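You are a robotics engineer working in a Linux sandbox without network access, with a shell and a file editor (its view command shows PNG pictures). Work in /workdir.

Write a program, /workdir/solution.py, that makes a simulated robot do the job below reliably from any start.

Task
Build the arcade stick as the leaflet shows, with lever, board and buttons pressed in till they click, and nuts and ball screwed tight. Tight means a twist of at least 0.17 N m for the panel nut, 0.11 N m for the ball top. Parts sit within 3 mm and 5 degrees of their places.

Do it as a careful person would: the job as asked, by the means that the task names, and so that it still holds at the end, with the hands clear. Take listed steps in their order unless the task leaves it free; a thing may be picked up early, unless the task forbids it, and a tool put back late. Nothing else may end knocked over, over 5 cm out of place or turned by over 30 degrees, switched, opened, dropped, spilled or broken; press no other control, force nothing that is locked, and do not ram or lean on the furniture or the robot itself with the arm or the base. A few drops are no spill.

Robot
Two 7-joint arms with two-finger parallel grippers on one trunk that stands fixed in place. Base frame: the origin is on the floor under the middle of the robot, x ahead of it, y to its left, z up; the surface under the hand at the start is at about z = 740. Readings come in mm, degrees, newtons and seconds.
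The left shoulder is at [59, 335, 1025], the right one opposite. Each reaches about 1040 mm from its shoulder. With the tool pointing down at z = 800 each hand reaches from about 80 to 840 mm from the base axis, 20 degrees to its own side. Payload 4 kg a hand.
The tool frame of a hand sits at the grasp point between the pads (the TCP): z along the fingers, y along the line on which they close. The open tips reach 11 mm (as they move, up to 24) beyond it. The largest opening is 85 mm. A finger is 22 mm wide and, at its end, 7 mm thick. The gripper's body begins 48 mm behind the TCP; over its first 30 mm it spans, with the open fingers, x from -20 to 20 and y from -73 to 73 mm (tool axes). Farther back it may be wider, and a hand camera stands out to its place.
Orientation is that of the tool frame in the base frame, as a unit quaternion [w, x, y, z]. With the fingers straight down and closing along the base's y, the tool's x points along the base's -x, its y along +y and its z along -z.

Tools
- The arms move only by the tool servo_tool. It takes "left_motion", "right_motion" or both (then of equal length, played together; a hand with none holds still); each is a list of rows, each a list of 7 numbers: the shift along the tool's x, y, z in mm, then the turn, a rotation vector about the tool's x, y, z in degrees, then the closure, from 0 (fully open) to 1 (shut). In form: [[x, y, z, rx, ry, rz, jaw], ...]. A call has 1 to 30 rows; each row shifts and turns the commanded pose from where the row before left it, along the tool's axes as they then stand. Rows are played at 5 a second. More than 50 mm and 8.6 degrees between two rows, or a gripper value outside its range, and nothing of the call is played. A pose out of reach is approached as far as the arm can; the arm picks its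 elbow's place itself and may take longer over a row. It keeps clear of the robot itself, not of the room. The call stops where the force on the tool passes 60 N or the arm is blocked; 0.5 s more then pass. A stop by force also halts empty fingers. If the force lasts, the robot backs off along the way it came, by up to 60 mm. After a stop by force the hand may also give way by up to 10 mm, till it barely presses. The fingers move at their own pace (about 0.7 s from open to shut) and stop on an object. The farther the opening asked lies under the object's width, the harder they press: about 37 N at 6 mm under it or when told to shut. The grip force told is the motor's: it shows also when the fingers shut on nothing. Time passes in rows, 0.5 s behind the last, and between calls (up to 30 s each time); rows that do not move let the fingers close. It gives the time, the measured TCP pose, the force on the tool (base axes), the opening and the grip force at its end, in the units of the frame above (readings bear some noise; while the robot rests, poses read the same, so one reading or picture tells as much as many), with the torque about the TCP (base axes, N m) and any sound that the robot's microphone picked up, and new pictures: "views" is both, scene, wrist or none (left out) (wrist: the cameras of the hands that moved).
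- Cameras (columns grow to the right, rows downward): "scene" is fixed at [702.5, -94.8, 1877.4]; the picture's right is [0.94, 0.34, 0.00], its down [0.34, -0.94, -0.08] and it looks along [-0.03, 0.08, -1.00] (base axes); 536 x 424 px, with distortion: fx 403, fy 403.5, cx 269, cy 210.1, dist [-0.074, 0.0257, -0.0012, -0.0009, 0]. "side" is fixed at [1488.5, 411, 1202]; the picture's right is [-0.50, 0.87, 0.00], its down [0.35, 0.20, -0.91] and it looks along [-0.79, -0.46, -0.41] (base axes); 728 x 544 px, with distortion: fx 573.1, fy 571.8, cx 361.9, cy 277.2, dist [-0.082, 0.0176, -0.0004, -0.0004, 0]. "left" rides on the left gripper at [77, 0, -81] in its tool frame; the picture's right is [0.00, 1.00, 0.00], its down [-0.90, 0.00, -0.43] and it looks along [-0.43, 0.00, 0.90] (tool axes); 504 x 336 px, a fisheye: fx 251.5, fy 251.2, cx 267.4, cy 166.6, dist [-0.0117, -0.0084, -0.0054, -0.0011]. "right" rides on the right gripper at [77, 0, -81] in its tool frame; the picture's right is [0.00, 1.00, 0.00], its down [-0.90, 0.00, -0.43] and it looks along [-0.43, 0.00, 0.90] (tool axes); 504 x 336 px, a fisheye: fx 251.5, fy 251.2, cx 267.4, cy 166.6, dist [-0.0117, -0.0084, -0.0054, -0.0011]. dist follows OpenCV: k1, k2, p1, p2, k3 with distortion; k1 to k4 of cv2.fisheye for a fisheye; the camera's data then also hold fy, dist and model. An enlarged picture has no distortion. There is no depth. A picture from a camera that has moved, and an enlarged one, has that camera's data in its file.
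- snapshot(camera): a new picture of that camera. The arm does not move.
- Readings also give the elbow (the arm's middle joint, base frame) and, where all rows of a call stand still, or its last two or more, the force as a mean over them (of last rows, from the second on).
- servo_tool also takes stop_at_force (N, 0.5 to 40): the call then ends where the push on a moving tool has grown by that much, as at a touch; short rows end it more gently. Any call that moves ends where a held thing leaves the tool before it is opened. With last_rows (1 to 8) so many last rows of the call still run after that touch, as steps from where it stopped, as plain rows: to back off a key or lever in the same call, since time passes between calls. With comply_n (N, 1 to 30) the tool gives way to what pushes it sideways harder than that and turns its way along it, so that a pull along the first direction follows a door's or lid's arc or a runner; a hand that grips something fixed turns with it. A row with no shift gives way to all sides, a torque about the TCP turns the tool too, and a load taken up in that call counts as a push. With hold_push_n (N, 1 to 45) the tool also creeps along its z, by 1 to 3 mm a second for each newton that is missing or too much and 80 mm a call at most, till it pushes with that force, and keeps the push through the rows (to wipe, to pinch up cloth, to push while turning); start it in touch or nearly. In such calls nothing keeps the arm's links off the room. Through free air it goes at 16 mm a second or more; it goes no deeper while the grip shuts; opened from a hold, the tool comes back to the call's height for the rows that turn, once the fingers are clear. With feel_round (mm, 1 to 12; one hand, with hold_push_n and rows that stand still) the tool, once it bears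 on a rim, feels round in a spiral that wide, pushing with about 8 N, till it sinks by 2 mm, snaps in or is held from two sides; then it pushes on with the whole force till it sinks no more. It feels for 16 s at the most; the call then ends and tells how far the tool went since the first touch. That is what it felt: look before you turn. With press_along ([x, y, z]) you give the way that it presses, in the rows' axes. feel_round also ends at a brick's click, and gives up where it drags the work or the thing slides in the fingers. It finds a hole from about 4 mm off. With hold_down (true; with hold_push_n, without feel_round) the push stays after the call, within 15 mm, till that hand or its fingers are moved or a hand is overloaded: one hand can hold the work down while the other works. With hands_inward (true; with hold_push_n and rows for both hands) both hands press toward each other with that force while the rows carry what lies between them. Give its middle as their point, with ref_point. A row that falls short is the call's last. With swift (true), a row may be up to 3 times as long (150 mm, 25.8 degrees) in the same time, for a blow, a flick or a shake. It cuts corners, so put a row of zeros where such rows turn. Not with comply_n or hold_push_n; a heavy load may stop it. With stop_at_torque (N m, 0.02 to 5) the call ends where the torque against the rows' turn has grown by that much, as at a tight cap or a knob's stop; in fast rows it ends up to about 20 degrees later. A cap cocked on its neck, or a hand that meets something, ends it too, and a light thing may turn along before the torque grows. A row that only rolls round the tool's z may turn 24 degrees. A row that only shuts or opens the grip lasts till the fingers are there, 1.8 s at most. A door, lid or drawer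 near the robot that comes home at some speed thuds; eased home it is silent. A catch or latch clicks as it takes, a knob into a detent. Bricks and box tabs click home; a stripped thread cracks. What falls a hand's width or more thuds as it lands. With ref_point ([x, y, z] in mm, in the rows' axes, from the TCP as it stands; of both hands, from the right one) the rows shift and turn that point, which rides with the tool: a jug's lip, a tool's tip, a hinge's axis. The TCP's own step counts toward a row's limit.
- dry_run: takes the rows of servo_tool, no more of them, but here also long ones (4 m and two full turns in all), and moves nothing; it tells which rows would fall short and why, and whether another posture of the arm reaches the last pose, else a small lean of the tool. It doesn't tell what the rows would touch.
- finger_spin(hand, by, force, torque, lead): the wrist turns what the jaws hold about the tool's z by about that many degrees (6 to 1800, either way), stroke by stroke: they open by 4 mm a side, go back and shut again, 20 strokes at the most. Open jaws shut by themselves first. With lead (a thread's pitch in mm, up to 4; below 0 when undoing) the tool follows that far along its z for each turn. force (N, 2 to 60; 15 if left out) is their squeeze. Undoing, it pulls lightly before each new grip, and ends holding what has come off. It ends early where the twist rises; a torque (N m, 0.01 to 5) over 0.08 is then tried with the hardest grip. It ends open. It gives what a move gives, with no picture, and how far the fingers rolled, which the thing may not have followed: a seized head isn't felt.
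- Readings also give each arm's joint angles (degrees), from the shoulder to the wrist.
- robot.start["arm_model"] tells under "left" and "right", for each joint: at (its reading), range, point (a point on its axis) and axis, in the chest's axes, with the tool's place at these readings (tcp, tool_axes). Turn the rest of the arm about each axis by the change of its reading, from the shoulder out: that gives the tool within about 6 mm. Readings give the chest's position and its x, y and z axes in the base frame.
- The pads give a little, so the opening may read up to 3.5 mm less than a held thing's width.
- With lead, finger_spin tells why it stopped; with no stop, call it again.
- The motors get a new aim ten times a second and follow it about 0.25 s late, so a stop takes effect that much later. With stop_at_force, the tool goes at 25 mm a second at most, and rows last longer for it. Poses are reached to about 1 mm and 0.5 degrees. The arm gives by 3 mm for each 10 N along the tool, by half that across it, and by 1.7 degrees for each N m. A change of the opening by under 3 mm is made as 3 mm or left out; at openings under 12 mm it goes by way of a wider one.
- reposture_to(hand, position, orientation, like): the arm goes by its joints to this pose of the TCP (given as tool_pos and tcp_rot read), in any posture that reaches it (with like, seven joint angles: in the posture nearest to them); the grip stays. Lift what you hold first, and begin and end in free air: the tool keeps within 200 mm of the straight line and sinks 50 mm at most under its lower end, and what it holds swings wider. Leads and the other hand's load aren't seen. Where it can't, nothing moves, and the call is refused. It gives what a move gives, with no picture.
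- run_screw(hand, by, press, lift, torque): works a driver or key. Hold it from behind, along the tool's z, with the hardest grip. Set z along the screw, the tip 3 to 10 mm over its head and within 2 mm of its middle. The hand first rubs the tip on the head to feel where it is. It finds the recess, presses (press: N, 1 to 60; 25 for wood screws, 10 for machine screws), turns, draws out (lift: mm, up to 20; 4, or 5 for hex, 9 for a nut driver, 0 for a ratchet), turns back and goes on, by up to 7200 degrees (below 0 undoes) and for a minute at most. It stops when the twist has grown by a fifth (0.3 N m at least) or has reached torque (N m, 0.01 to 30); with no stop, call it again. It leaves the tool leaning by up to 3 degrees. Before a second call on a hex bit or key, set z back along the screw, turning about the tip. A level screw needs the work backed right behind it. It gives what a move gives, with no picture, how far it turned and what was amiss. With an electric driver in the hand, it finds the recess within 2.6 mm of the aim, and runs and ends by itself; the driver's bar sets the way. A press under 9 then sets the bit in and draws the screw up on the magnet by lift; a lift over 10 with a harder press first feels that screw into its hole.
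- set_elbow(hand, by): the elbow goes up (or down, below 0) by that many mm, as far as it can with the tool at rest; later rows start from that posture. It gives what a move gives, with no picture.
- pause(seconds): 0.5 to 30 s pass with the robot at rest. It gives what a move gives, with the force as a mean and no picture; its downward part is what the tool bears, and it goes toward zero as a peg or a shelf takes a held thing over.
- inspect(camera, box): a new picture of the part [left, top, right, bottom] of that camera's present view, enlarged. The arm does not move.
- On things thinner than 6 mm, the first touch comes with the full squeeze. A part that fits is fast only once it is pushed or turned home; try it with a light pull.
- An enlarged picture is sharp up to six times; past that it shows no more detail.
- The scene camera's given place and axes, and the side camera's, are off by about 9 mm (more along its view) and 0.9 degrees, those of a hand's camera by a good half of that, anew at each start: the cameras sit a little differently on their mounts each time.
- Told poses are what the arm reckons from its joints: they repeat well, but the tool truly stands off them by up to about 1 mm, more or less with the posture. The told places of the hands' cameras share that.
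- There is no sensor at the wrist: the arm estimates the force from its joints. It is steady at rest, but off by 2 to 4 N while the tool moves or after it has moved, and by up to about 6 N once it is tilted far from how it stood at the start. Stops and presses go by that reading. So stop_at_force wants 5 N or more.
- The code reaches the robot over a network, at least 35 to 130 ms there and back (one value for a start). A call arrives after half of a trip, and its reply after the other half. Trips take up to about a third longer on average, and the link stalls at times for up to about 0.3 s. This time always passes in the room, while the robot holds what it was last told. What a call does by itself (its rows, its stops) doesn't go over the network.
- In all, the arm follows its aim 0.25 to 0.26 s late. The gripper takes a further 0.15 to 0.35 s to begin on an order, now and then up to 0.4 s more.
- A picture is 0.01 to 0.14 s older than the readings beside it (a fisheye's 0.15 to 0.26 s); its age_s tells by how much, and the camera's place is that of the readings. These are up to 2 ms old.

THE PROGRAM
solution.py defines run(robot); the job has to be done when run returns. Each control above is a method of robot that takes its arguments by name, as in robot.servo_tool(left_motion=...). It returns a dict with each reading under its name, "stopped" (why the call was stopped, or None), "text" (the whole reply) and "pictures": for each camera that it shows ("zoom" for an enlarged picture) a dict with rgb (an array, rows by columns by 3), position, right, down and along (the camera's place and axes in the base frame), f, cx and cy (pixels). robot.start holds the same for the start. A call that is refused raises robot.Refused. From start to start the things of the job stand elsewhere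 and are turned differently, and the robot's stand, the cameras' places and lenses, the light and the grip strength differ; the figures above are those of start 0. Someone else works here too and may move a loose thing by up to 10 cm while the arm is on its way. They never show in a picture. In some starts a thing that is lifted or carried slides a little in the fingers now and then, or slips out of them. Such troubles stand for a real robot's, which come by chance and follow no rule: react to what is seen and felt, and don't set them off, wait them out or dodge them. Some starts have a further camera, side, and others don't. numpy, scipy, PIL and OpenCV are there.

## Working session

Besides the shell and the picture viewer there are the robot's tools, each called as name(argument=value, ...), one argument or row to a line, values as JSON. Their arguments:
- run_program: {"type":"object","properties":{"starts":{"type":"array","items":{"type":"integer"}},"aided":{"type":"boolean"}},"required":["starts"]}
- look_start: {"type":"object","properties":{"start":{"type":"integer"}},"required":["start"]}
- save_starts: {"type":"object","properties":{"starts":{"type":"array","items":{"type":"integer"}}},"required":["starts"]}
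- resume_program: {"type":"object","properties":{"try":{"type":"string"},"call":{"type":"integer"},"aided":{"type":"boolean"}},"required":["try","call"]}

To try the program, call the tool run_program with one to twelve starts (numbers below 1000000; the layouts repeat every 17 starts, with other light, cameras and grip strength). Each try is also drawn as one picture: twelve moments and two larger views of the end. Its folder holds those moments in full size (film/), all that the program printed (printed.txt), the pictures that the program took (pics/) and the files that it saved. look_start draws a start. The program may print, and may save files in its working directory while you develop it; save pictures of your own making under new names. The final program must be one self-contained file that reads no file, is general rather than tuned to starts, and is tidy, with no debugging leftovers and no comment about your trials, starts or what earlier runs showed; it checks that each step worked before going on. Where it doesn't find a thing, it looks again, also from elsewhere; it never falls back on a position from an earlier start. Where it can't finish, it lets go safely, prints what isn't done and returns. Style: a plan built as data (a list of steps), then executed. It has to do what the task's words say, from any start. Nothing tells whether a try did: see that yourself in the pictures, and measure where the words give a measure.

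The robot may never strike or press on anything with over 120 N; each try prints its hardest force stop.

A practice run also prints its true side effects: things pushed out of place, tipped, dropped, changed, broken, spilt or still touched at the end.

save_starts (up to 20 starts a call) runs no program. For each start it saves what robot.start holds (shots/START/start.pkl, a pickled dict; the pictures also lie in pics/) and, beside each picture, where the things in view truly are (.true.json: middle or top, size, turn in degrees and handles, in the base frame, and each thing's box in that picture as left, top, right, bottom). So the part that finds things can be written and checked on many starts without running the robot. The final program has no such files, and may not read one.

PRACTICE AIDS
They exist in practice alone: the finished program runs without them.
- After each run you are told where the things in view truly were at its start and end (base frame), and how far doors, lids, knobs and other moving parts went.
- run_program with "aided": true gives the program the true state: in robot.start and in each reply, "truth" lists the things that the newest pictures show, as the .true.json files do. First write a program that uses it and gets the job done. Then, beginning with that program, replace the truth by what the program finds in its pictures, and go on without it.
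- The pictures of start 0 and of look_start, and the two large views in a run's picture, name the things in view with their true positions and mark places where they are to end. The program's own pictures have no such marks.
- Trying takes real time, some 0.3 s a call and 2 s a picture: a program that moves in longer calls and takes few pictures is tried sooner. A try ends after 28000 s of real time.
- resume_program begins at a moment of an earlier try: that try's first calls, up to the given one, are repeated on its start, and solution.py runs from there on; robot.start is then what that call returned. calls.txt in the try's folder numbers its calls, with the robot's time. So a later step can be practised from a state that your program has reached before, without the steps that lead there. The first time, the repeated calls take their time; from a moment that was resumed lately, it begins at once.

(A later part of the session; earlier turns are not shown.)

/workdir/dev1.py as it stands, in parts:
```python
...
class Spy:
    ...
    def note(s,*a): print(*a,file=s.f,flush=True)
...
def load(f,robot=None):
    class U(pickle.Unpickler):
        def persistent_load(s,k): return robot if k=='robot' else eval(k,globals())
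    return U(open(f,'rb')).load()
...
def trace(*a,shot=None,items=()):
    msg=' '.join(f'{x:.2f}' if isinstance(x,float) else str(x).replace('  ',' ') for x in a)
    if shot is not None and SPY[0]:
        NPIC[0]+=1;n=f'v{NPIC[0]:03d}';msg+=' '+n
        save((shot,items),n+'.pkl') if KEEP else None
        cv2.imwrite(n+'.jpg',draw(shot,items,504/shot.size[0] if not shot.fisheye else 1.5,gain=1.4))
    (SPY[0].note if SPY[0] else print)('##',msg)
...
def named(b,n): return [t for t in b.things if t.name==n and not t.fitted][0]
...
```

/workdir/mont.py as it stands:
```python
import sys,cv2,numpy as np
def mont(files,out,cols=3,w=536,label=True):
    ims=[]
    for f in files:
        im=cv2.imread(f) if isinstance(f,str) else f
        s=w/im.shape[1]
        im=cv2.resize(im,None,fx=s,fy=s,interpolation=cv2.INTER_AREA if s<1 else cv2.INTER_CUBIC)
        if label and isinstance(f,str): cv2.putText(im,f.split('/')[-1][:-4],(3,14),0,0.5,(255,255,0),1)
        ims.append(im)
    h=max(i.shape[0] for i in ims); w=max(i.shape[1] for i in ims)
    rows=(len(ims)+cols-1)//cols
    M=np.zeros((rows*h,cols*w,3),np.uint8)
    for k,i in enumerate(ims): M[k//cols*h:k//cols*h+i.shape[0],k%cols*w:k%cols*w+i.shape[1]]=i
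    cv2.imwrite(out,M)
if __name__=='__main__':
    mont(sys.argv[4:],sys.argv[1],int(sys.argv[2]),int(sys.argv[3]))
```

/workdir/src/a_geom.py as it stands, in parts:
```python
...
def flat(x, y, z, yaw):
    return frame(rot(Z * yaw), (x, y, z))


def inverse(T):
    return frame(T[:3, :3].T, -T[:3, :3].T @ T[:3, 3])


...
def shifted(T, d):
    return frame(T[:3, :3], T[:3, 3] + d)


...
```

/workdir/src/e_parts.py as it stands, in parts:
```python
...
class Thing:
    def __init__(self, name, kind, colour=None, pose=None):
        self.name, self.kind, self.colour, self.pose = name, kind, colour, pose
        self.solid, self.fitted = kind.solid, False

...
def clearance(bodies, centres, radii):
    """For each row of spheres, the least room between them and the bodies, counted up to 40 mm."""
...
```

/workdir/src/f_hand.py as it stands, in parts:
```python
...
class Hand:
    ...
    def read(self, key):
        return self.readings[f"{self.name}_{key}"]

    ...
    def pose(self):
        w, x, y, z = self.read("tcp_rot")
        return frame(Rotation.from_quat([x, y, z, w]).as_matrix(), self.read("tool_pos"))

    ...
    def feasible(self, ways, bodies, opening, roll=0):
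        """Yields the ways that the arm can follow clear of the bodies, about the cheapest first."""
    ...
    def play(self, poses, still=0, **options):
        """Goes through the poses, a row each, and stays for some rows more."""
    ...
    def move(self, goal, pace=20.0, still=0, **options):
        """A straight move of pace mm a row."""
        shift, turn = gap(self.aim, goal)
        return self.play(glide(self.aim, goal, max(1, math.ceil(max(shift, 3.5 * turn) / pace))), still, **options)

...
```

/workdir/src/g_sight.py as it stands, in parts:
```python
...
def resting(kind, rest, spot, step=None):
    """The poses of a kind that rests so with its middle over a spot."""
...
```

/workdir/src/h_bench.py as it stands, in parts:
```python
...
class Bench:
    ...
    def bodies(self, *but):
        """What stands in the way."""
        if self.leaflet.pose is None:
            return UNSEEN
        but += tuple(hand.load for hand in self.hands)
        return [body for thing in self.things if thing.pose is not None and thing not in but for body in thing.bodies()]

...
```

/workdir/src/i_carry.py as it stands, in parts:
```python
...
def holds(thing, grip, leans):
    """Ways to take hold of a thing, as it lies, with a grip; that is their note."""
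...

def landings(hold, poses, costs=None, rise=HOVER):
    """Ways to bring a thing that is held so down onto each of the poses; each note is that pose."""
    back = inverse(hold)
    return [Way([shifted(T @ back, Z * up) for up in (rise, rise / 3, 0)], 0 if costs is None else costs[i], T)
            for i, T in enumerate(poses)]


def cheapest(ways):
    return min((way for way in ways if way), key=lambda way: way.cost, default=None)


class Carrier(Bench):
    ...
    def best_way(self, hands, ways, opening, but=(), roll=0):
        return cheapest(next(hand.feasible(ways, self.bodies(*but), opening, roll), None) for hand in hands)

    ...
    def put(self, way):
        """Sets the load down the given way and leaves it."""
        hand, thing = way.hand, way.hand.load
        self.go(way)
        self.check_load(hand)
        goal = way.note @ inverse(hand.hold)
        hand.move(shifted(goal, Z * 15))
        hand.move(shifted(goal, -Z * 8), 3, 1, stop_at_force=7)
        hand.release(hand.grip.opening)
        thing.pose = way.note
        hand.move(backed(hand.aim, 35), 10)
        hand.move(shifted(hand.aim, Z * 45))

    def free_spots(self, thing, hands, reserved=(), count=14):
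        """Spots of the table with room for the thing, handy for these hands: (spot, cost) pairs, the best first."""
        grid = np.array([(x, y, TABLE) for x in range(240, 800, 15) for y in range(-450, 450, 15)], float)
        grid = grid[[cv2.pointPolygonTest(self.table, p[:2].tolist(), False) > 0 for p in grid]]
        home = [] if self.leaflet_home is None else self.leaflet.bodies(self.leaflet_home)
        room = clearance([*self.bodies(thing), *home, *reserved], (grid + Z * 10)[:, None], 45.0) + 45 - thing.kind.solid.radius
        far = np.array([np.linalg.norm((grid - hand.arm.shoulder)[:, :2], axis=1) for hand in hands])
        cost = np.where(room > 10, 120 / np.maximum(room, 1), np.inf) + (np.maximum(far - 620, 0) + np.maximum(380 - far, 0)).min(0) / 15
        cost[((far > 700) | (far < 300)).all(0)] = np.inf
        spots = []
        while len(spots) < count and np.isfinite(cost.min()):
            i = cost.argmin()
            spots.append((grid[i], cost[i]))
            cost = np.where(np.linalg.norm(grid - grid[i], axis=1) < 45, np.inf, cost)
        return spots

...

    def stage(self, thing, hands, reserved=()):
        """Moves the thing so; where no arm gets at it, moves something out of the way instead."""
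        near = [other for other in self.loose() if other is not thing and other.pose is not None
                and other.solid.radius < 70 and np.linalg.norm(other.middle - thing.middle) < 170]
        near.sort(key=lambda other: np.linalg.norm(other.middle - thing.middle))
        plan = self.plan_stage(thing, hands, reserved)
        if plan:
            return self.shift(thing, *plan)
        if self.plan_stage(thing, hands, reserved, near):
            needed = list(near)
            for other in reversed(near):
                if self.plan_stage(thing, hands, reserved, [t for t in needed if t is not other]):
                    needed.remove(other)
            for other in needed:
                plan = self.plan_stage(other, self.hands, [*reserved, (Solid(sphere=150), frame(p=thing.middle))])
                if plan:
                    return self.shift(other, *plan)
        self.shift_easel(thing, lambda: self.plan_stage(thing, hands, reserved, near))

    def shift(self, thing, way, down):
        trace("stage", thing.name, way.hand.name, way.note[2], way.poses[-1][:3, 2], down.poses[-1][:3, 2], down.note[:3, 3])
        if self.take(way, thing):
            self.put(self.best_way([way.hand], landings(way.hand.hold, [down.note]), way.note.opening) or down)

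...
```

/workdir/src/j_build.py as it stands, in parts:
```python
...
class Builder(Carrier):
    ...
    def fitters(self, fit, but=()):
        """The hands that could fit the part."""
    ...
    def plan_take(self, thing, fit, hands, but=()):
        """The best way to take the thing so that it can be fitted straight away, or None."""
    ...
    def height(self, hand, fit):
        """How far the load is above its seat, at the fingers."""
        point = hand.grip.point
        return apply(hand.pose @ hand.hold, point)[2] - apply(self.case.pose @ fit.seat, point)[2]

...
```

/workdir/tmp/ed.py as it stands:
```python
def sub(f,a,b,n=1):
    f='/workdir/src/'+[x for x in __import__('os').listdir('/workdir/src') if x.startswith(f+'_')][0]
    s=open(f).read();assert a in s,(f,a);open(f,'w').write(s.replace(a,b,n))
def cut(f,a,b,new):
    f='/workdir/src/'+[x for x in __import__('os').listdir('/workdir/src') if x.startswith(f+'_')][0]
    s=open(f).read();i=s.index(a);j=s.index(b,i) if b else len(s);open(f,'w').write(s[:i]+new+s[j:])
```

```bash
cd /workdir && cat src/j_build.py dev1.py devlib.py solution.py lg tmp/ed.py
```

```text
# ---------------------------------------------------------------- building

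# entry: the height over its seat at which a part meets its place. home: the height down to which the fingers take it.
PITCH = 1.0
Fit = collections.namedtuple("Fit", "part seat entry home")


class Builder(Carrier):
    """Carries out the steps of the plan."""

    # setting the case out

    def case_places(self, fits):
        """Yields places for the case from which all fits are within reach, the best first: (pose, what is in the way)."""
        case, now = self.case, self.case.pose
        others = [t for t in self.loose() if t is not case and t.pose is not None]
        moves = np.array(list(itertools.product(range(-260, 1, 20), range(-100, 301, 20), range(-105, 106, 15))), float)
        goals = np.array([shifted(turned(now, Z * turn, now[:3, 3]), (dx, dy, 0)) for dx, dy, turn in moves])
        cost = np.hypot(*moves[:, :2].T) / 50 + np.abs(moves[:, 2]) / 15 + 4 * moves.any(1)
        shoulders = np.array([hand.arm.shoulder[:2] for hand in self.hands])[:, None]
        for fit in fits:
            far = np.linalg.norm((goals @ fit.seat)[:, :2, 3] - shoulders, axis=2)
            part = next((t for t in others if t.name == fit.part and t.kind is not PANEL), None)
            if part:
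                relay = np.linalg.norm(part.middle[:2] - shoulders, axis=2) > 700
                cost += (np.where(far < 690, np.maximum(far - 630, 0) / 30 + np.maximum(380 - far, 0) / 20, np.inf) + 2 * relay).min(0)
        panel = next((t for t in others if t.kind is PANEL), None)
        takes = [way for hand in self.hands for grip in PANEL.grips for way in itertools.islice(
            hand.feasible(holds(panel, grip, [0]), self.bodies(*others), grip.opening), 2)] if panel else []
        if takes:
            lifted = [flat(0, 0, RIM + 95, 0) @ inverse(panel.pose) @ way.poses[-1] for way in takes]
            spans = np.array([way.hand.arm.span(goals @ T) for way, T in zip(takes, lifted)])
            cost += np.where((spans > 330) & (spans < 700), np.maximum(spans - 640, 0) / 15, np.inf).min(0)
        corners = np.array([(x, y, 0) for x in (-130, 130) for y in (-85, 85)])
        options = []
        for i in np.argsort(cost)[:min(900, np.isfinite(cost).sum())]:
            if min(cv2.pointPolygonTest(self.table, p[:2].tolist(), True) for p in apply(goals[i], corners)) > -35:
                path = [between(now, goals[i], s) for s in np.linspace(0, 1, 8)[1:]]
                swept = self.swept(path, others) if moves[i].any() else []
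                if all(t.solid.radius < 70 for t in swept):
                    options.append((cost[i] + sum(2 if t.rest == "lying" else 5 for t in swept), i, swept))
        for _, i, swept in sorted(options, key=lambda option: option[0]):
            yield goals[i], swept

    def swept(self, path, things):
        """The things that the case comes too near on a path."""
        backs, out = np.array([inverse(T) for T in [self.case.pose] + path]), []
        for thing in things:
            P = np.vstack([apply(T, solid.cloud[::3]) for solid, T in thing.bodies()])
            room = np.linalg.norm(np.maximum(np.abs(placed(backs, P)[..., :2]) - (130, 85), 0), axis=2).min(1)
            if room[1:].min() < min(15, room[0] - 1) or room[-1] < (35 if thing.solid.radius < 70 else 15):
                out.append(thing)
        return out

    def choose_place(self, fits):
        """The best place for the case that the arms can slide it to and work at: (way or None, what is in the way)."""
        now = self.case.pose
        for goal, swept in itertools.islice(self.case_places(fits), 60):
            stays = gap(goal, now) < (1, 1) and gap(goal, now)[1] < 1
            way = None if stays else self.plan_slide(self.case, goal, CASE_PINCHES, swept)
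            self.case.pose = goal
            workable = (stays or way) and all(self.fitters(fit, swept) for fit in fits)
            self.case.pose = now
            if workable:
                return way, swept
        raise Trouble("there is no place for the case within the arms' reach")

    def set_out(self, fits):
        """Slides the case to where the hands reach all of it from above."""
        for _ in range(3):
            way, swept = self.choose_place(fits)
            trace("case", way and (way.hand.name, way.note[:2, 3] - self.case.pose[:2, 3], gap(way.note, self.case.pose)[1]), [t.name for t in swept])
            if way is None:
                return
            path = [between(self.case.pose, way.note, s) for s in np.linspace(0, 1, 8)[1:]]
            reserved = [(Solid(boxes=[box(155, 110, 0, RIM)]), T) for T in path]
            for _ in range(3 * len(swept)):
                blocking = self.swept(path, [t for t in swept if t.pose is not None])
                if blocking:
                    self.stage(blocking[0], self.hands, reserved)
            way = self.plan_slide(self.case, way.note, CASE_PINCHES)
            if way and not self.swept(path, swept):
                self.slide(way, self.case)
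                if all(self.fitters(fit) for fit in fits):
                    return
        raise Trouble("the case is not within the arms' reach")

    # fitting a part

    def part(self, fit):
        """The loose part for a fit: the one in hand, or else the handiest."""
        things = [t for t in self.things if t.name == fit.part and not t.fitted and t.pose is not None]
        if not things:
            raise Trouble(f"the {fit.part} is nowhere to be seen")
        return min(things, key=lambda t: (t in self.loose(), t.rest != "upright", np.linalg.norm(t.middle - self.case.middle)))

    def seating(self, hand, fit, kind, grip, hold, but=()):
        """The best way for a hand to bring a part that is held so down into its place, or None."""
        seats = [self.case.pose @ fit.seat @ flat(0, 0, fit.home, yaw) for yaw in range(0, 360, kind.period or 30)]
        ways = landings(hold, seats, rise=max(60, fit.entry + 45 - fit.home))
        for way in ways if kind is not PANEL else []:
            way.poses.insert(0, way.poses[0] @ frame(p=-X * kind.solid.radius))
        return self.best_way([hand], ways, grip.opening, but, 180 * (kind in (NUT, BALL)))

    def fitters(self, fit, but=()):
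        """The hands that could fit the part."""
        thing = next(t for t in self.things if t.name == fit.part)
        if thing.kind is PANEL:
            return [way.hand for way in [self.plan_take(thing, fit, self.hands, but)] if way]
        grip = thing.kind.grips[0]
        hold = inverse(backed(tool_pose(grip.point, 0), tip(grip.width) - grip.bite))
        return [hand for hand in self.hands if self.seating(hand, fit, thing.kind, grip, hold, but)]

    def plan_take(self, thing, fit, hands, but=()):
        """The best way to take the thing so that it can be fitted straight away, or None."""
        options = []
        for hand, grip in itertools.product(hands, thing.kind.grips[:None if thing.kind is PANEL else 1]):
            ways = hand.feasible(holds(thing, grip, [0]), self.bodies(thing, *but), grip.opening)
            for way in itertools.islice(ways if thing.rest == "upright" else [], 3):
                down = self.seating(hand, fit, thing.kind, grip, inverse(way.poses[-1]) @ thing.pose, [thing, *but])
                if down:
                    options.append(Way(way.poses, way.cost + down.cost + 2 * hand.parked, grip, hand, way.posture))
                    break
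        return cheapest(options)

    def fetch(self, fit):
        """Gets the part into a hand that can fit it. Gives that hand."""
        for _ in range(10):
            thing = self.part(fit)
            for hand in self.hands:
                if hand.load is thing:
                    return hand
            hands = self.fitters(fit)
            if not hands:
                raise Trouble(f"no arm reaches the place of the {fit.part}")
            way = self.plan_take(thing, fit, hands)
            if way:
                self.take(way, thing)
            else:
                self.stage(thing, hands)
        raise Trouble(f"no arm gets a good hold of the {fit.part}")

    def height(self, hand, fit):
        """How far the load is above its seat, at the fingers."""
        point = hand.grip.point
        return apply(hand.pose @ hand.hold, point)[2] - apply(self.case.pose @ fit.seat, point)[2]

    def bring_over(self, fit):
        """Fetches the part and lines it up over its place. Gives the hand and its pose with the part seated."""
        hand = self.fetch(fit)
        thing = hand.load
        way = self.seating(hand, fit, thing.kind, hand.grip, hand.hold)
        if not way:
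            raise Trouble(f"the {fit.part} can't be fitted as it is held")
        seat = inverse(self.case.pose) @ shifted(way.note, -Z * fit.home)
        self.go(way)
        if thing.kind is not PANEL:
            self.locate_seat(hand, fit.seat[:3, 3] + Z * min(fit.entry, 10))
        if not self.check_load(hand):
            raise Trouble(f"the {fit.part} has shifted in the fingers")
        goal = self.case.pose @ seat @ inverse(hand.hold)
        hand.move(shifted(goal, Z * (fit.entry + 30)))
        hand.move(shifted(goal, Z * (fit.entry + 6)), 10)
        return hand, goal

    def insert(self, fit):
        """Fetches the part and feels it into its place. Gives the hand, which still holds it."""
        hand, goal = self.bring_over(fit)
        hand.sounds.clear()
        for _ in range(4):
            hand.move(shifted(hand.aim, -Z * (self.height(hand, fit) - fit.home + 1)), 3, 1, stop_at_force=7)
            trace("down", self.height(hand, fit), hand.pose[:2, 3] - goal[:2, 3])
            if self.height(hand, fit) < fit.home + 2:
                return hand
            hand.play([], 10, hold_push_n=9, feel_round=4, press_along=(hand.aim[:3, :3].T @ -Z).tolist())
            trace("felt", self.height(hand, fit), hand.pose[:2, 3] - goal[:2, 3])
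        hand.move(shifted(goal, Z * (fit.entry + 30)))
        raise Trouble(f"the {fit.part} does not go into its place")

    def built_in(self, hand, thing, fit):
        """Lifts the hand away and looks whether the part is in its place."""
        hand.move(shifted(hand.aim, Z * HOVER), 12)
        hand.open_to(85)
        seat = self.case.pose @ fit.seat
        shot = hand.look() if thing.kind is PANEL else hand.look(apply(seat, thing.solid.middle), thing.solid.radius + 20)
        shot.blockers += self.case.bodies() if thing.kind not in (LEVER, BOARD) else []
        T = refine([shot], thing.solid, seat, [2, 2, 2, 0, 0, 1])
        trace("built", thing.name, agreement(shot, thing.solid, T), T[:3, 3] - seat[:3, 3], shot=shot, items=[(thing.solid, T)])
        thing.fitted, thing.pose = True, None
        self.case.solid = merged([(self.case.solid, np.eye(4)), (thing.solid, fit.seat)])
        check(self, f"s{sum(t.fitted for t in self.things)}")

    def lay(self, fit):
        hand = self.insert(fit)
        thing = hand.load
        hand.release(hand.grip.opening)
        self.built_in(hand, thing, fit)

    def click(self, fit, top, opening):
        """Puts the part in and presses on its top, with the fingers so far open, till it clicks."""
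        hand = self.insert(fit)
        thing, above = hand.load, self.height(hand, fit)
        hand.release(hand.grip.opening)
        if not hand.sounds:
            seated = backed(frame(hand.aim[:3, :3], apply(self.case.pose @ fit.seat, Z * top)), tip(opening))
            hand.move(shifted(seated, Z * (above + 6)), 10)
            hand.open_to(opening)
            hand.move(shifted(seated, -Z), 3, 0, stop_at_force=7)
            trace("touch", hand.pose[2, 3] - seated[2, 3])
            for force in (20, 32, 45):
                if not hand.sounds:
                    hand.play([], 10, hold_push_n=force)
                    trace("pressed", force, hand.pose[2, 3] - seated[2, 3], hand.sounds)
            hand.play([], 10, hold_push_n=1)
        if not hand.sounds:
            hand.move(shifted(hand.aim, Z * HOVER), 12)
            raise Trouble(f"the {fit.part} did not click")
        self.built_in(hand, thing, fit)

    def screw(self, fit, torque):
        """Sets the part on its thread and turns it down till it takes this twist."""
        hand = self.insert(fit)
        thing, above = hand.load, self.height(hand, fit)
        seated, turns = shifted(hand.pose, -Z * above), 0.0
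        hand.load = None
        while turns * PITCH < above + 4:
            reply = hand.call("finger_spin", hand=hand.name, by=1080, lead=PITCH, torque=torque)
            hand.aim, hand.opening = hand.pose, hand.width
            turns += reply["fingers rolled"] / 360
            trace("spun", turns, above, hand.pose[:3, 3] - seated[:3, 3], hand.sounds)
            if reply["stopped"]:
                break
            hand.move(frame(hand.aim[:3, :3], seated[:3, 3] + Z * max(0, above - turns * PITCH - 1)))
        hand.open_to(hand.grip.opening)
        self.built_in(hand, thing, fit)
exec(open('/workdir/devlib.py').read().replace("from mont import mont",""))
class Spy:
    """logs each call"""
    def __init__(s,robot,echo=False):
        s.r=robot;s.start=robot.start;s.Refused=robot.Refused;s.f=open('log.txt','w');s.n=0;s.p=0;s.truth=robot.start.get('truth');s.cpu=time.process_time()
    def note(s,*a): print(*a,file=s.f,flush=True)
    def __getattr__(s,name):
        def f(**k):
            s.n+=1;cpu=time.process_time()-s.cpu
            h=k.get('hand') or ('left' if 'left_motion' in k else 'right' if 'right_motion' in k else None)
            a={q:(f'{len(v)}r{np.sum(v,0)[:6].round(1).tolist()}j{v[-1][6]:.2f}'.replace(' ','') if q.endswith('_motion') else np.round(v,1).tolist() if isinstance(v,(list,float)) else v) for q,v in k.items() if q not in('hand','orientation','like')}
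            a=' '.join(f'{q.replace("_motion","")}={v}' for q,v in a.items())
            try: r=getattr(s.r,name)(**k)
            except s.Refused as e: s.note(s.n,name,h,a,'REFUSED',e);s.n-=1;raise
            s.cpu=time.process_time();s.p+=len(r.get('pictures') or {})
            if r.get('truth'): s.truth=r['truth']
            o=f"{s.n} t{r.get('t')} {name} {a}"+(f' cpu{cpu:.1f}' if cpu>.5 else '')
            if h:
                extra=[l for l in r['text'].split('\n') if not l.startswith(('t:','left_','right_','chest','left joints','right joints','truth'))]
                o+=f" -> {h[0]} {r[h+'_tool_pos']} F{r[h+'_ft_force']} M{r[h+'_torque']} w{r[h+'_width']} g{r[h+'_grip_force']}".replace(', ',',')
                if 'like' in k: o+=f" q{np.round(r[h+'_joint angles']).astype(int).tolist()} dq{np.abs(np.array(r[h+'_joint angles'])-k['like']).max():.1f}".replace(', ',',')
                o+=f" {('STOP '+r['stopped']) if r['stopped'] else ''} {extra or ''}"
                ks=[q for q in r if q not in('stopped','text','t','pictures','truth') and not q.startswith(('left_','right_','chest','left j','right j'))]
                if ks: o+=f" keys{ {q:r[q] for q in ks} }"
            else: o+=f' pic{s.p}'
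            s.note(o);return r
        return f
KINDS={'arcade stick case':CASE,'top panel':PANEL,'shaft sleeve':SLEEVE,'dust cover':COVER,'lever unit':LEVER,'encoder board':BOARD,'arcade button':BUTTON,'small button':SMALL}
def truth_things(s):
    th={}
    for f in glob.glob(f'/workdir/shots/{s%17}/pics/*.true.json'):
        for t in json.load(open(f))['things']: th[t['name'],tuple(t['centre'])]=t
    out=[]
    for t in th.values():
        k=KINDS[t['name']];x,y,_=t['centre']
        if t['tilt']>45: T=flat(x,y,740,t['yaw']+LYING_YAW.get(t['name'],0))@k.rests['lying']
        else: T=flat(x,y,740,t['yaw'])@k.rests['upright']
        out.append(Thing(t['name'],k,None,T))
    e=pickle.load(open('/workdir/tmp/easels.pkl','rb'))[s%17]
    out.append(Thing('easel',LEAFLET,None,flat(e[0],e[1],740,e[2])@LEAFLET.rests['upright']))
    return out
LYING_YAW={'lever unit':180}
def start_no(): return int(re.findall(r'start(\d+)',os.getcwd())[-1])
import re,copyreg
class _P(pickle.Pickler):
    def persistent_id(s,o):
        if isinstance(o,Spy): return 'robot'
        if isinstance(o,(Kind,Solid)):
            for k,v in globals().items():
                if v is o: return k
                if isinstance(v,Kind) and v.solid is o: return k+'.solid'
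        if isinstance(o,type) and globals().get(o.__name__) is o and o.__module__ not in sys.modules.keys()-{'__main__','builtins',globals().get('__name__')}: return o.__name__
def save(o,f):
    with open(f,'wb') as h: _P(h).dump(o)
def load(f,robot=None):
    class U(pickle.Unpickler):
        def persistent_load(s,k): return robot if k=='robot' else eval(k,globals())
    return U(open(f,'rb')).load()
def report(b,s):
    tt=truth_things(s);o=''
    for t in b.things:
        c=[u for u in tt if u.kind is t.kind]
        if t.pose is None: o+=f' [{t.name} MISSING]'
        elif c:
            u=min(c,key=lambda u:np.linalg.norm(u.middle-t.middle));o+=f' {t.name[:3]}{np.linalg.norm(u.middle-t.middle):.0f}'
            if t.kind.period or t.rest=='lying': o+=f'/{wrap(gap(u.pose,t.pose)[1],t.kind.period if t.rest=="upright" else 360):.0f}'
    return o
SPY=[None];NPIC=[0]
_init=Spy.__init__
def _i(s,r,**k): _init(s,r,**k);SPY[0]=s
Spy.__init__=_i
def trace(*a,shot=None,items=()):
    msg=' '.join(f'{x:.2f}' if isinstance(x,float) else str(x).replace('  ',' ') for x in a)
    if shot is not None and SPY[0]:
        NPIC[0]+=1;n=f'v{NPIC[0]:03d}';msg+=' '+n
        save((shot,items),n+'.pkl') if KEEP else None
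        cv2.imwrite(n+'.jpg',draw(shot,items,504/shot.size[0] if not shot.fisheye else 1.5,gain=1.4))
    (SPY[0].note if SPY[0] else print)('##',msg)
KEEP=True
def _gs(s):
    d=dict(s.__dict__);d['rgb']=s.rgb.astype(np.uint8);d['fields']={};del d['smooth'],d['tone'];return d
def _ss(s,d):
    s.__dict__.update(d);s.rgb=np.float32(s.rgb);s.smooth=cv2.GaussianBlur(s.rgb,(0,0),.7);s.tone=cv2.transform(np.log(s.smooth+30),TONES)
Shot.__getstate__=_gs;Shot.__setstate__=_ss
def resume(robot,f,cls):
    robot=Spy(robot);b=load(f,robot);b.__class__=cls;robot.n=getattr(b,'calls',0)
    b.hands[0].readings.update({k:v for k,v in robot.start.items() if k!='pictures'})
    for h in b.hands:
        if not hasattr(h,'aim'): h.aim=h.pose
    return b
def check(b,name):
    b.calls=b.robot.n;save(b,name+'.pkl');trace('checkpoint',name,b.calls)
def named(b,n): return [t for t in b.things if t.name==n and not t.fitted][0]
def why(h,ways,bodies,opening):
    for w in ways:
        G=np.array(w.poses);sp=hand_spheres(opening);c=placed(G,sp);r=sp[:,3]
        low=(c[...,2]-r).min()-740;room=clearance(bodies,c,r).min()
        if h.arm.span(G).max()>760: continue
        i,Q=h.arm.postures(G[-1:])
        ar=h.arm_room(h.arm.chain(Q)[1],bodies) if len(Q) else None
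        print(h.name,'z',G[-1][:3,2],'span',h.arm.span(G).round(),f'low {low:.1f}',(c[-1,:,2]-r).argmin(),f'room {room:.1f}',ar,h.arm.slack(Q) if len(Q) else '')
def fake_bench(s,cls):
    class R: start=pickle.load(open(f'/workdir/shots/{s%17}/start.pkl','rb'))
    b=cls(R);tt=truth_things(s)
    for t in b.things:
        c=[u for u in tt if u.kind is t.kind]
        if c: t.pose=c[0].pose;tt.remove(c[0])
    rng=np.random.default_rng(s)
    for t in b.things:
        while t.pose is None:
            p=np.array([rng.uniform(250,600),rng.uniform(-200,300),740])
            if clearance(b.bodies(),(p+Z*10)[None,None],20.)[0]>=38: t.pose=flat(*p,0)@t.kind.rests['upright']
    b.table=cv2.convexHull(np.float32(np.vstack([apply(T,s.cloud) for s,T in b.bodies(b.leaflet)])[:,:2]))
    return b
def plot(b,label='',extra=(),k=.42):
    im=np.full((int(1000*k),int(1130*k),3),255,np.uint8)
    def px(P): P=np.atleast_2d(P);return np.c_[(P[:,0]-20)*k,(480-P[:,1])*k].round().astype(np.int32)
    for h in b.hands: cv2.circle(im,tuple(px(h.arm.shoulder)[0].tolist()),int(700*k),(200,200,200),1);cv2.circle(im,tuple(px(h.arm.shoulder)[0].tolist()),4,(0,0,0),-1)
    col={'red':(0,0,255),'yellow':(0,200,220),'green':(0,150,0),'blue':(255,0,0),'white':(200,0,200),'black':(0,0,0),'brass':(0,120,200),'grey':(90,90,90)}
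    for t in b.things:
        for s,T in t.bodies():
            P=np.vstack([s.lines(2.)[0],s.drawn(2.)[0],s.cloud])
            for p in px(apply(T,P)): cv2.circle(im,tuple(p.tolist()),0,col[t.colour],-1)
        if t.kind is CASE: cv2.circle(im,tuple(px(apply(t.pose,(*LEVER_AT,0)))[0].tolist()),6,(200,0,200),1)
    for P,c in extra:
        for p in px(P): cv2.circle(im,tuple(p.tolist()),1,c,-1)
    cv2.putText(im,str(label),(3,16),0,.55,(0,0,0),1);return im
def show(r): trace([l for l in r['text'].split('\n') if not l.startswith(('left_','right_','chest','t:','left j','right j'))])
def rebuild(b,fits):
    b.case.solid=merged([(CASE.solid,np.eye(4))]+[(k.solid,T) for k,T in fits])
import glob,json,pickle,os,sys,time
for f in sorted(glob.glob('/workdir/src/[a-x]_*.py')): exec(compile(open(f).read(),f,'exec'))
from mont import mont
np.set_printoptions(suppress=True,precision=2,linewidth=200)
def loadpic(f):
    f=f[:-4] if f.endswith('.png') else f
    d=json.load(open(f+'.json'));d['rgb']=cv2.imread(f+'.png')[...,::-1];return d
def draw(shot,items,k=2,crop=None,gain=1):
    im=np.clip(255*(shot.rgb/255)**(1/gain),0,255).astype(np.uint8)[...,::-1]
    x0=y0=0
    if crop is not None:
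        P,half=crop;c=shot.project(np.array(P,float));h=half*shot.scale(np.array(P,float));x0,y0=c-h;k=k/(2*h)
        im=cv2.warpAffine(im,np.array([[k,0,-x0*k],[0,k,-y0*k]]),(int(2*h*k+.5),)*2,flags=cv2.INTER_CUBIC)
    else: im=cv2.warpAffine(im,np.array([[k,0,0],[0,k,0]],float),(int(im.shape[1]*k),int(im.shape[0]*k)),flags=cv2.INTER_CUBIC)
    for solid,T in items:
        _,uv,_,_=outline(shot,solid,T)
        for p in (uv-(x0,y0))*k:
            if abs(p).max()<5000: cv2.circle(im,tuple((p*16).round().astype(int).tolist()),12,(255,0,255),-1,cv2.LINE_AA,4)
    return im
def sharp(shot,solid,T,step=.5):
    _,uv,n,_=outline(shot,solid,T,step)
    ok=shot.shows(uv);uv,n=uv[ok],n[ok]
    a=shot.colours(uv+n*.8,shot.smooth);b=shot.colours(uv-n*.8,shot.smooth)
    g=np.linalg.norm(a-b,axis=1)/(1+.011*(a+b).mean(1))
    return (g/(g+5)).mean()
def fitdims(make,p,views,free,steps=(.8,.4,.2,.1),fixed=(),step=.5,shared=False):
    p=np.array(p,float)
    for h in steps:
        for rep in range(2):
            S=make(p)
            if shared:
                T=refine([s for s,_ in views],S,views[0][1],free)[0];views=[(s,T) for s,_ in views]
            else: views=[(s,refine([s],S,T,free)[0]) for s,T in views]
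            for i in range(len(p)):
                if i in fixed: continue
                c=[]
                for k in (0,-2,-1,1,2):
                    q=p.copy();q[i]+=k*h;S=make(q);c.append((sum(sharp(s,S,T,step) for s,T in views),-abs(k),q[i]))
                p[i]=max(c)[2]
    print('dims',p,[T[:3,3] for _,T in views]);return p,views
exec(open('/workdir/dev1.py').read())
def run(robot):
    b=resume(robot,'/workdir/runs/019_start3/c3.pkl',Builder);b.robot.n=318
    rebuild(b,[(LEVER,flat(*LEVER_AT,FLOOR,0)),(BOARD,flat(*BOARD_AT,14,0)),(PANEL,flat(0,0,RIM,0)),(NUT,flat(*STUDS[0],DECK,0))])
    b.case.pose=flat(628,-26,740,101.4)
    t=min((t for t in b.things if t.kind is NUT),key=lambda t:abs(t.middle[0]-353));t.fitted=True;t.pose=None
    for h in b.hands: h.aim=h.pose;h.parked=h.name=='left';h.opening=h.width
    for s in STUDS[1:]: b.screw(Fit('nut',flat(*s,DECK,0),12,6),.25)
    for c,H in BUTTON_HOLES.items():
        for s in H: b.click(Fit(c+' button',flat(*s,DECK-27,0),27,13),34,0)
    for s in SMALL_HOLES: b.click(Fit('small button',flat(*s,DECK-27,0),27,13),34,0)
    b.lay(Fit('sleeve',flat(*LEVER_AT,43,0),53,0))
    b.lay(Fit('dust cover',flat(*LEVER_AT,DECK,0),42,0))
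    b.screw(Fit('ball',flat(*LEVER_AT,104.8,0),9,4),.17)
#!/bin/bash
# lg RUN FROMPATTERN : compact log
d=$(ls -d /workdir/runs/$1* | tail -1); sed -n "/${2:-.}/,\$p" $d/log.txt | sed -E "s/ keys\{.*//; s/servo_tool /S /; s/reposture_to position=/R /; s/ M\[[^]]*\]//; s/ dq[0-9.]+//; s/stop_at_force/saf/; s/(left|right)=//; s/\.0([],])/\1/g" | grep -v -E "^[0-9]+ tNone|1r\[0,0,0,0,0,0\]j0.00" | cut -c1-${3:-200}
def sub(f,a,b,n=1):
    f='/workdir/src/'+[x for x in __import__('os').listdir('/workdir/src') if x.startswith(f+'_')][0]
    s=open(f).read();assert a in s,(f,a);open(f,'w').write(s.replace(a,b,n))
def cut(f,a,b,new):
    f='/workdir/src/'+[x for x in __import__('os').listdir('/workdir/src') if x.startswith(f+'_')][0]
    s=open(f).read();i=s.index(a);j=s.index(b,i) if b else len(s);open(f,'w').write(s[:i]+new+s[j:])
ctx3: src/h_bench.py (calibration, locate, check_load), src/i_carry.py (holds, stage, slide). ./lg RUN PATTERN = compact log. dev1: trace(), check(b,name), resume(robot,pkl,cls), fake_bench(s,cls), plot(b)
Arm follows COMMANDED pose within ~0.4 mm (stiction noise), corrections from measured pose overshoot -> track commanded pose.
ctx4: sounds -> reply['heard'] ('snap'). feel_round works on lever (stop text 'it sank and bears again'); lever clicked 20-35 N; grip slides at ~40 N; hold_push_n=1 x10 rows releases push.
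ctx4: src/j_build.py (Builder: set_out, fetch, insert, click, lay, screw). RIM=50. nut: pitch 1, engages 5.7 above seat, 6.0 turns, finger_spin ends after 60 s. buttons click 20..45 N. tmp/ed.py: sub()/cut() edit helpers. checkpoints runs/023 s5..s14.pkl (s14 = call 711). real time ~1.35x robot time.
```

```bash
cd /workdir && ./lg 023 "checkpoint s13" 170 | grep -E "##" | cut -c1-200 | head -70; ls runs/023_start3 | head -30; tail -5 runs/023_start3/printed.txt
```

```text
## checkpoint s13 611
## stage small button right 28 [ 0.25 0.32 -0.91] [-0.41 0.  -0.91] [271.94 -60.  751.59]
## locate small button 0.64 [-0.84 -2.16 0. ] 1.79 v046
## took small button 27.50 28
## load small button [0.81 0.81 0.68] [ 0.03 -0.09 -0.23] [-0.23 1.5  0.68] v047
## stage small button left 28 [ 0. 0. -1.] [-0. -0. -1.] [ 225.33 -141.53 751.59]
## locate small button 0.86 [1.21 2.7 0. ] 1.95 v048
## took small button 27.20 28
## load small button [0.77 0.74 0.77] [ 0.25 0.17 -1.06] [ 0.  -0.25 -0.17] v049
## stage small button right 28 [-0.41 0.23 -0.88] [-0.73 0.42 -0.54] [330.07 194.96 740. ]
## locate small button 0.79 [-0.79 -0.41 0. ] 0.54 v050
## took small button 27.50 28
## load small button [0.72 0.74 0.75] [-0.02 -0.32 -1.08] [-0.23 -1.06 -0.36] v051
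## locate small button 0.77 [-0.13 -0.36 0. ] 0.00 v052
## took small button 27.50 28
## locate case 0.86 [-1.77 -0.11 1.54] 0.22 v053
## seat 0.93 [0.43 0.27 0. ] [627.31 -26.81] 101.79 v054
## load small button [0.72 0.72 0.61] [-0.83 0.17 1.1 ] [-0.01 0.42 -0.01] v055
## down 12.00 [ 0.04 -0.5 ]
## touch 0.47
## pressed 20 0.27 []
## pressed 32 0.17 ['snap']
## built small button 0.87 [ 0.57 -1.02 -0.05] v056
## checkpoint s14 711
## stage small button left 28 [ 0.26 -0.03 -0.97] [-0.26 -0.  -0.97] [ 256.94 -105.  751.59]
## locate small button 0.72 [-0.43 2.  0. ] 1.46 v057
## took small button 27.50 28
## load small button [0.7 0.61 0.69] [ 0.87 0.15 -0.81] [0.19 3.41 0.74] v058
## stage small button left 28 [ 0. 0. -1.] [ 0. -0. -1.] [ 254.67 -158.47 751.59]
## locate small button 0.64 [-1.56 -2.69 0. ] 0.77 v059
## took small button 27.20 28
## load small button [0.63 0.64 0.54] [-0.32 -0.2  1.33] [ 0.03 1.58 -0.02] v060
## stage small button left 28 [ 0. 0. -1.] [ 0. -0. -1.] [ 254.67 -158.47 751.59]
## locate small button 0.68 [-0.08 0.21 0. ] 0.29 v061
## took small button 27.20 28
## load small button [0.63 0.61 0.64] [-0.69 -0.06 0.03] [-0.01 -1.08 0.11] v062
## stage small button left 28 [ 0. 0. -1.] [ 0. -0. -1.] [ 254.67 -158.47 751.59]
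## locate small button 0.68 [-0.05 -0.42 0. ] 0.49 v063
## took small button 27.20 28
## load small button [0.63 0.61 0.63] [-0.43 -0.11 1.41] [0.  2.11 0.03] v064
## stage small button left 28 [ 0. 0. -1.] [ 0. -0. -1.] [ 254.67 -158.47 751.59]
## locate small button 0.68 [-0.46 -0.27 0. ] 0.60 v065
## took small button 27.20 28
## load small button [0.64 0.62 0.64] [-0.26 -0.03 1.22] [-0.  2.06 0.08] v066
## stage small button left 28 [ 0. 0. -1.] [ 0. -0. -1.] [ 254.67 -158.47 751.59]
## locate small button 0.68 [ 0.71 -0.42 0. ] 0.24 v067
## took small button 27.20 28
## load small button [0.66 0.58 0.66] [-0.09 0.17 0.68] [-0.01 2.79 0.09] v068
## stage small button left 28 [ 0. 0. -1.] [ 0. -0. -1.] [ 254.67 -158.47 751.59]
## locate small button 0.68 [-0.13 0.42 0. ] 0.20 v069
## took small button 27.20 28
## load small button [0.64 0.61 0.64] [-0.3  0.13 1.47] [-0.05 1.59 0.13] v070
## stage small button left 28 [ 0. 0. -1.] [ 0. -0. -1.] [ 254.67 -158.47 751.59]
## locate small button 0.69 [ 0.6 -0.63 0. ] 0.57 v071
## took small button 27.20 28
## load small button [0.62 0.62 0.59] [-0.33 -0.15 1.29] [0.1 1.58 0.08] v072
## stage small button left 28 [ 0. 0. -1.] [ 0. -0. -1.] [ 254.67 -158.47 751.59]
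## locate small button 0.68 [ 0.54 -0.81 0. ] 0.69 v073
## took small button 27.20 28
## load small button [0.61 0.59 0.61] [-0.12 -0.23 1.2 ] [ 0.02 0.78 -0.21] v074
## stage small button left 28 [ 0. 0. -1.] [ 0. -0. -1.] [ 254.67 -158.47 751.59]
## locate small button 0.68 [ 0.41 -0.12 0. ] 1.10 v075
## took small button 27.20 28
## load small button [0.63 0.63 0.63] [-0.18 0.07 1.53] [ 0.  1.89 -0.15] v076
calls.txt
film
film.png
log.txt
pics
printed.txt
s10.pkl
s11.pkl
s12.pkl
s13.pkl
s14.pkl
s5.pkl
s6.pkl
s7.pkl
s8.pkl
s9.pkl
solution.py
v001.jpg
v001.pkl
v002.jpg
v002.pkl
v003.jpg
v003.pkl
v004.jpg
v004.pkl
v005.jpg
v005.pkl
v006.jpg
v006.pkl
v007.jpg
  File "/workdir/src/j_build.py", line 152, in bring_over
    hand = self.fetch(fit)
  File "/workdir/src/j_build.py", line 143, in fetch
    raise Trouble(f"no arm gets a good hold of the {fit.part}")
<run_path>.Trouble: no arm gets a good hold of the small button
```

```bash
cd /workdir && ls runs/023_start3/film | head; ls runs; ls runs/*.png runs/023_start3/*.png 2>/dev/null
```

```text
00_506s.png
01_606s.png
02_731s.png
03_770s.png
04_912s.png
05_1012s.png
06_1123s.png
07_1246s.png
08_1387s.png
09_1463s.png
002_start11
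003_start11
004_start16
005_start16
006_start11
007_start11
008_start13
009_start13
010_start3
011_start17
011_start18
011_start19
011_start20
011_start21
011_start22
012_start25
012_start27
012_start3
013_start3
014_start3
015_start3
016_start3
017_start3
018_start3
019_start3
020_start3
021_start3
022_start3
023_start3
runs/023_start3/film.png
```

View /workdir/runs/023_start3/film.png

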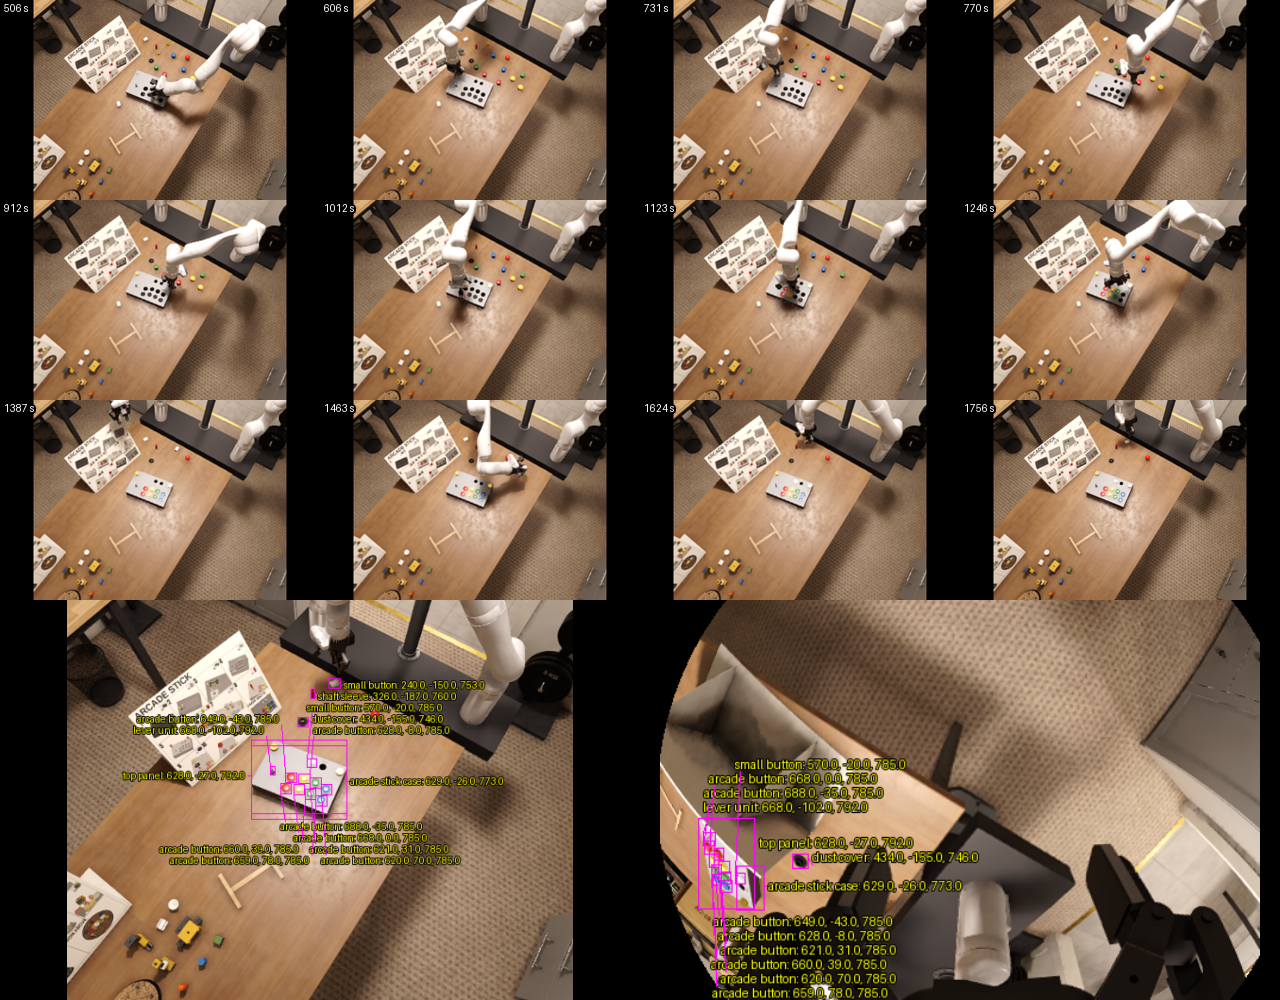

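```bash
cd /workdir && cat > tmp/e1.py <<'EOF'
exec(open('tmp/ed.py').read())
sub('i','''def landings(''','''def turnovers(thing, grip, rest):
    """Ways to take the thing with a grip so that it can be set down resting so."""
    ways = []
    for way in holds(thing, grip, LEANS):
        after = thing.kind.rests[rest] @ inverse(thing.pose) @ way.poses[-1]
        lean = math.degrees(math.atan2(after[2, 0], -after[2, 2]))
        if abs(after[2, 1]) < 0.2 and -36 < lean < 70:
            ways.append(Way(way.poses, way.cost + abs(lean) / 12 + 4 * (grip.point not in [g.point for g in thing.kind.grips]), grip))
    return ways


def landings(''')
cut('i','    def free_spots(','    def stage(','''    def free_spots(self, thing, hands, reserved=(), count=18):
        """Other spots of the table with room for the thing, handy for these hands: (spot, cost) pairs, the best first."""
        grid = np.array([(x, y, TABLE) for x in range(250, 800, 15) for y in range(-450, 450, 15)], float)
        grid = grid[[cv2.pointPolygonTest(self.table, p[:2].tolist(), False) > 0 for p in grid]]
        home = [] if self.leaflet_home is None else self.leaflet.bodies(self.leaflet_home)
        room = clearance([*self.bodies(thing), *home, *reserved], (grid + Z * 10)[:, None], 45.0) + 45 - thing.kind.solid.radius
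        far = {hand: np.linalg.norm((grid - hand.arm.shoulder)[:, :2], axis=1) for hand in self.hands}
        handy = np.min([np.where((300 < far[hand]) & (far[hand] < 700), np.abs(far[hand] - 520) / 80, np.inf) for hand in hands], 0)
        cost = np.where(room > 10, 120 / np.maximum(room, 1), np.inf) + handy + np.maximum(np.maximum(*far.values()) - 650, 0) / 60
        for spot in thing.visited:
            cost += 6 * (np.linalg.norm((grid - spot)[:, :2], axis=1) < 50)
        spots = []
        while len(spots) < count and np.isfinite(cost.min()):
            i = cost.argmin()
            spots.append((grid[i], cost[i]))
            cost = np.where(np.linalg.norm(grid - grid[i], axis=1) < 50, np.inf, cost)
        return spots

    def targets(self, thing, rest, hands, reserved):
        """Where to set the thing down resting so, as (pose, cost) pairs; lying, only where it can be stood up next."""
        model = Thing(thing.name, thing.kind, pose=resting(thing.kind, rest, (0, 0, TABLE), 360)[0])
        places = [(flat(*spot[:2], 0, yaw), cost) for spot, cost in self.free_spots(thing, hands, reserved) for yaw in range(0, 360, 30)]
        if rest == "upright":
            return [(P @ model.pose, cost) for P, cost in places]
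        grip, costs = thing.kind.grips[0], {}
        onward = turnovers(model, grip, "upright")
        ways = [Way([P @ T for T in way.poses], cost + way.cost, i) for i, (P, cost) in enumerate(places) for way in onward]
        for hand in self.hands:
            for way in itertools.islice(hand.feasible(ways, self.bodies(thing), grip.opening), 150):
                costs[way.note] = min(costs.get(way.note, np.inf), way.cost + 2 * (hand not in hands))
        return [(places[i][0] @ model.pose, cost) for i, cost in costs.items()]

    def plan_move(self, thing, rest, hands, reserved, but):
        """The best pair of ways to take the thing and set it down resting so, or None."""
        pairs, targets = [], None
        for grip in thing.kind.grips + (thing.kind.pinches if rest == thing.rest else []):
            ways = turnovers(thing, grip, rest)
            for hand in self.hands:
                for way in itertools.islice(hand.feasible(ways, self.bodies(thing, *but), grip.opening), 3):
                    targets = self.targets(thing, rest, hands, reserved) if targets is None else targets
                    hold = inverse(way.poses[-1]) @ thing.pose
                    down = self.best_way([hand], landings(hold, targets), grip.opening, [thing])
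                    if down:
                        pairs.append((way.cost + down.cost, way, down))
                        break
        return min(pairs, key=lambda pair: pair[0])[1:] if pairs else None

    def plan_stage(self, thing, hands, reserved=(), but=()):
        """Ways to move the thing a step towards standing upright within easy reach of one of these hands, or None."""
        rests = ["lying"] if thing.rest == "inverted" else dict.fromkeys(["upright", thing.rest])
        return next(filter(None, (self.plan_move(thing, rest, hands, reserved, but) for rest in rests)), None)

''')
cut('i','def landings(','def cheapest','''def landings(hold, targets, rise=HOVER):
    """Ways to bring a thing that is held so down onto each (pose, cost); each note is that pose."""
    back = inverse(hold)
    return [Way([shifted(T @ back, Z * up) for up in (rise, rise / 3, 0)], cost, T) for T, cost in targets]


''')
sub('i','landings(way.hand.hold, [down.note])','landings(way.hand.hold, [(down.note, 0)])')
sub('i','''        thing.pose = way.note
''','''        thing.pose = way.note
        thing.visited.append(thing.middle)
''')
sub('e','self.solid, self.fitted = kind.solid, False','self.solid, self.fitted, self.visited = kind.solid, False, []')
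sub('j','''seats = [self.case.pose @ fit.seat @ flat(0, 0, fit.home, yaw) for yaw''','''seats = [(self.case.pose @ fit.seat @ flat(0, 0, fit.home, yaw), 0) for yaw''')
cut('j','        for _ in range(4):\n            hand.move(shifted(hand.aim, -Z','        hand.move(shifted(goal, Z * (fit.entry + 30)))\n        raise','''        for _ in range(4):
            hand.move(shifted(hand.aim, -Z * (self.height(hand, fit) - fit.home + 1)), 3, 1, stop_at_force=7)
            trace("down", self.height(hand, fit), hand.pose[:2, 3] - goal[:2, 3])
            if self.height(hand, fit) > fit.home + 2:
                hand.play([], 10, hold_push_n=9, feel_round=4, press_along=(hand.aim[:3, :3].T @ -Z).tolist())
                trace("felt", self.height(hand, fit), hand.pose[:2, 3] - goal[:2, 3])
            if self.height(hand, fit) < fit.home + 2:
                return hand
''')
EOF
python3 tmp/e1.py && cat >> dev1.py <<'EOF'
def upgrade(b):
    for t in b.things:
        if not hasattr(t,'visited'): t.visited=[]
    return b
EOF
cat > tmp/t1.py <<'EOF'
exec(open('/workdir/dev1.py').read())
b=upgrade(load('runs/023_start3/s14.pkl'))
t=named(b,'small button');print(t.middle,t.rest)
fit=Fit('small button',flat(*SMALL_HOLES[1],DECK-27,0),27,13)
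for i in range(4):
    t0=time.time();hands=b.fitters(fit)
    if b.plan_take(t,fit,hands): print('ok');break
    way,down=b.plan_stage(t,hands);print(way.hand.name,way.poses[-1][:3,2],down.poses[-1][:3,2],down.note[:3,3],time.time()-t0);t.pose=down.note;t.visited.append(t.middle)
EOF
python3 tmp/t1.py
```

```text
[ 312.95 -296.61  753.  ] lying
left [ 0.26 -0.03 -0.97] [-0.22  0.13 -0.97] [429.67  36.53 751.59] 1.199866771697998
right [ 0.41 -0.23 -0.88] [-0.42  0.73 -0.54] [370.04  89.93 740.  ] 0.17546749114990234
ok
```

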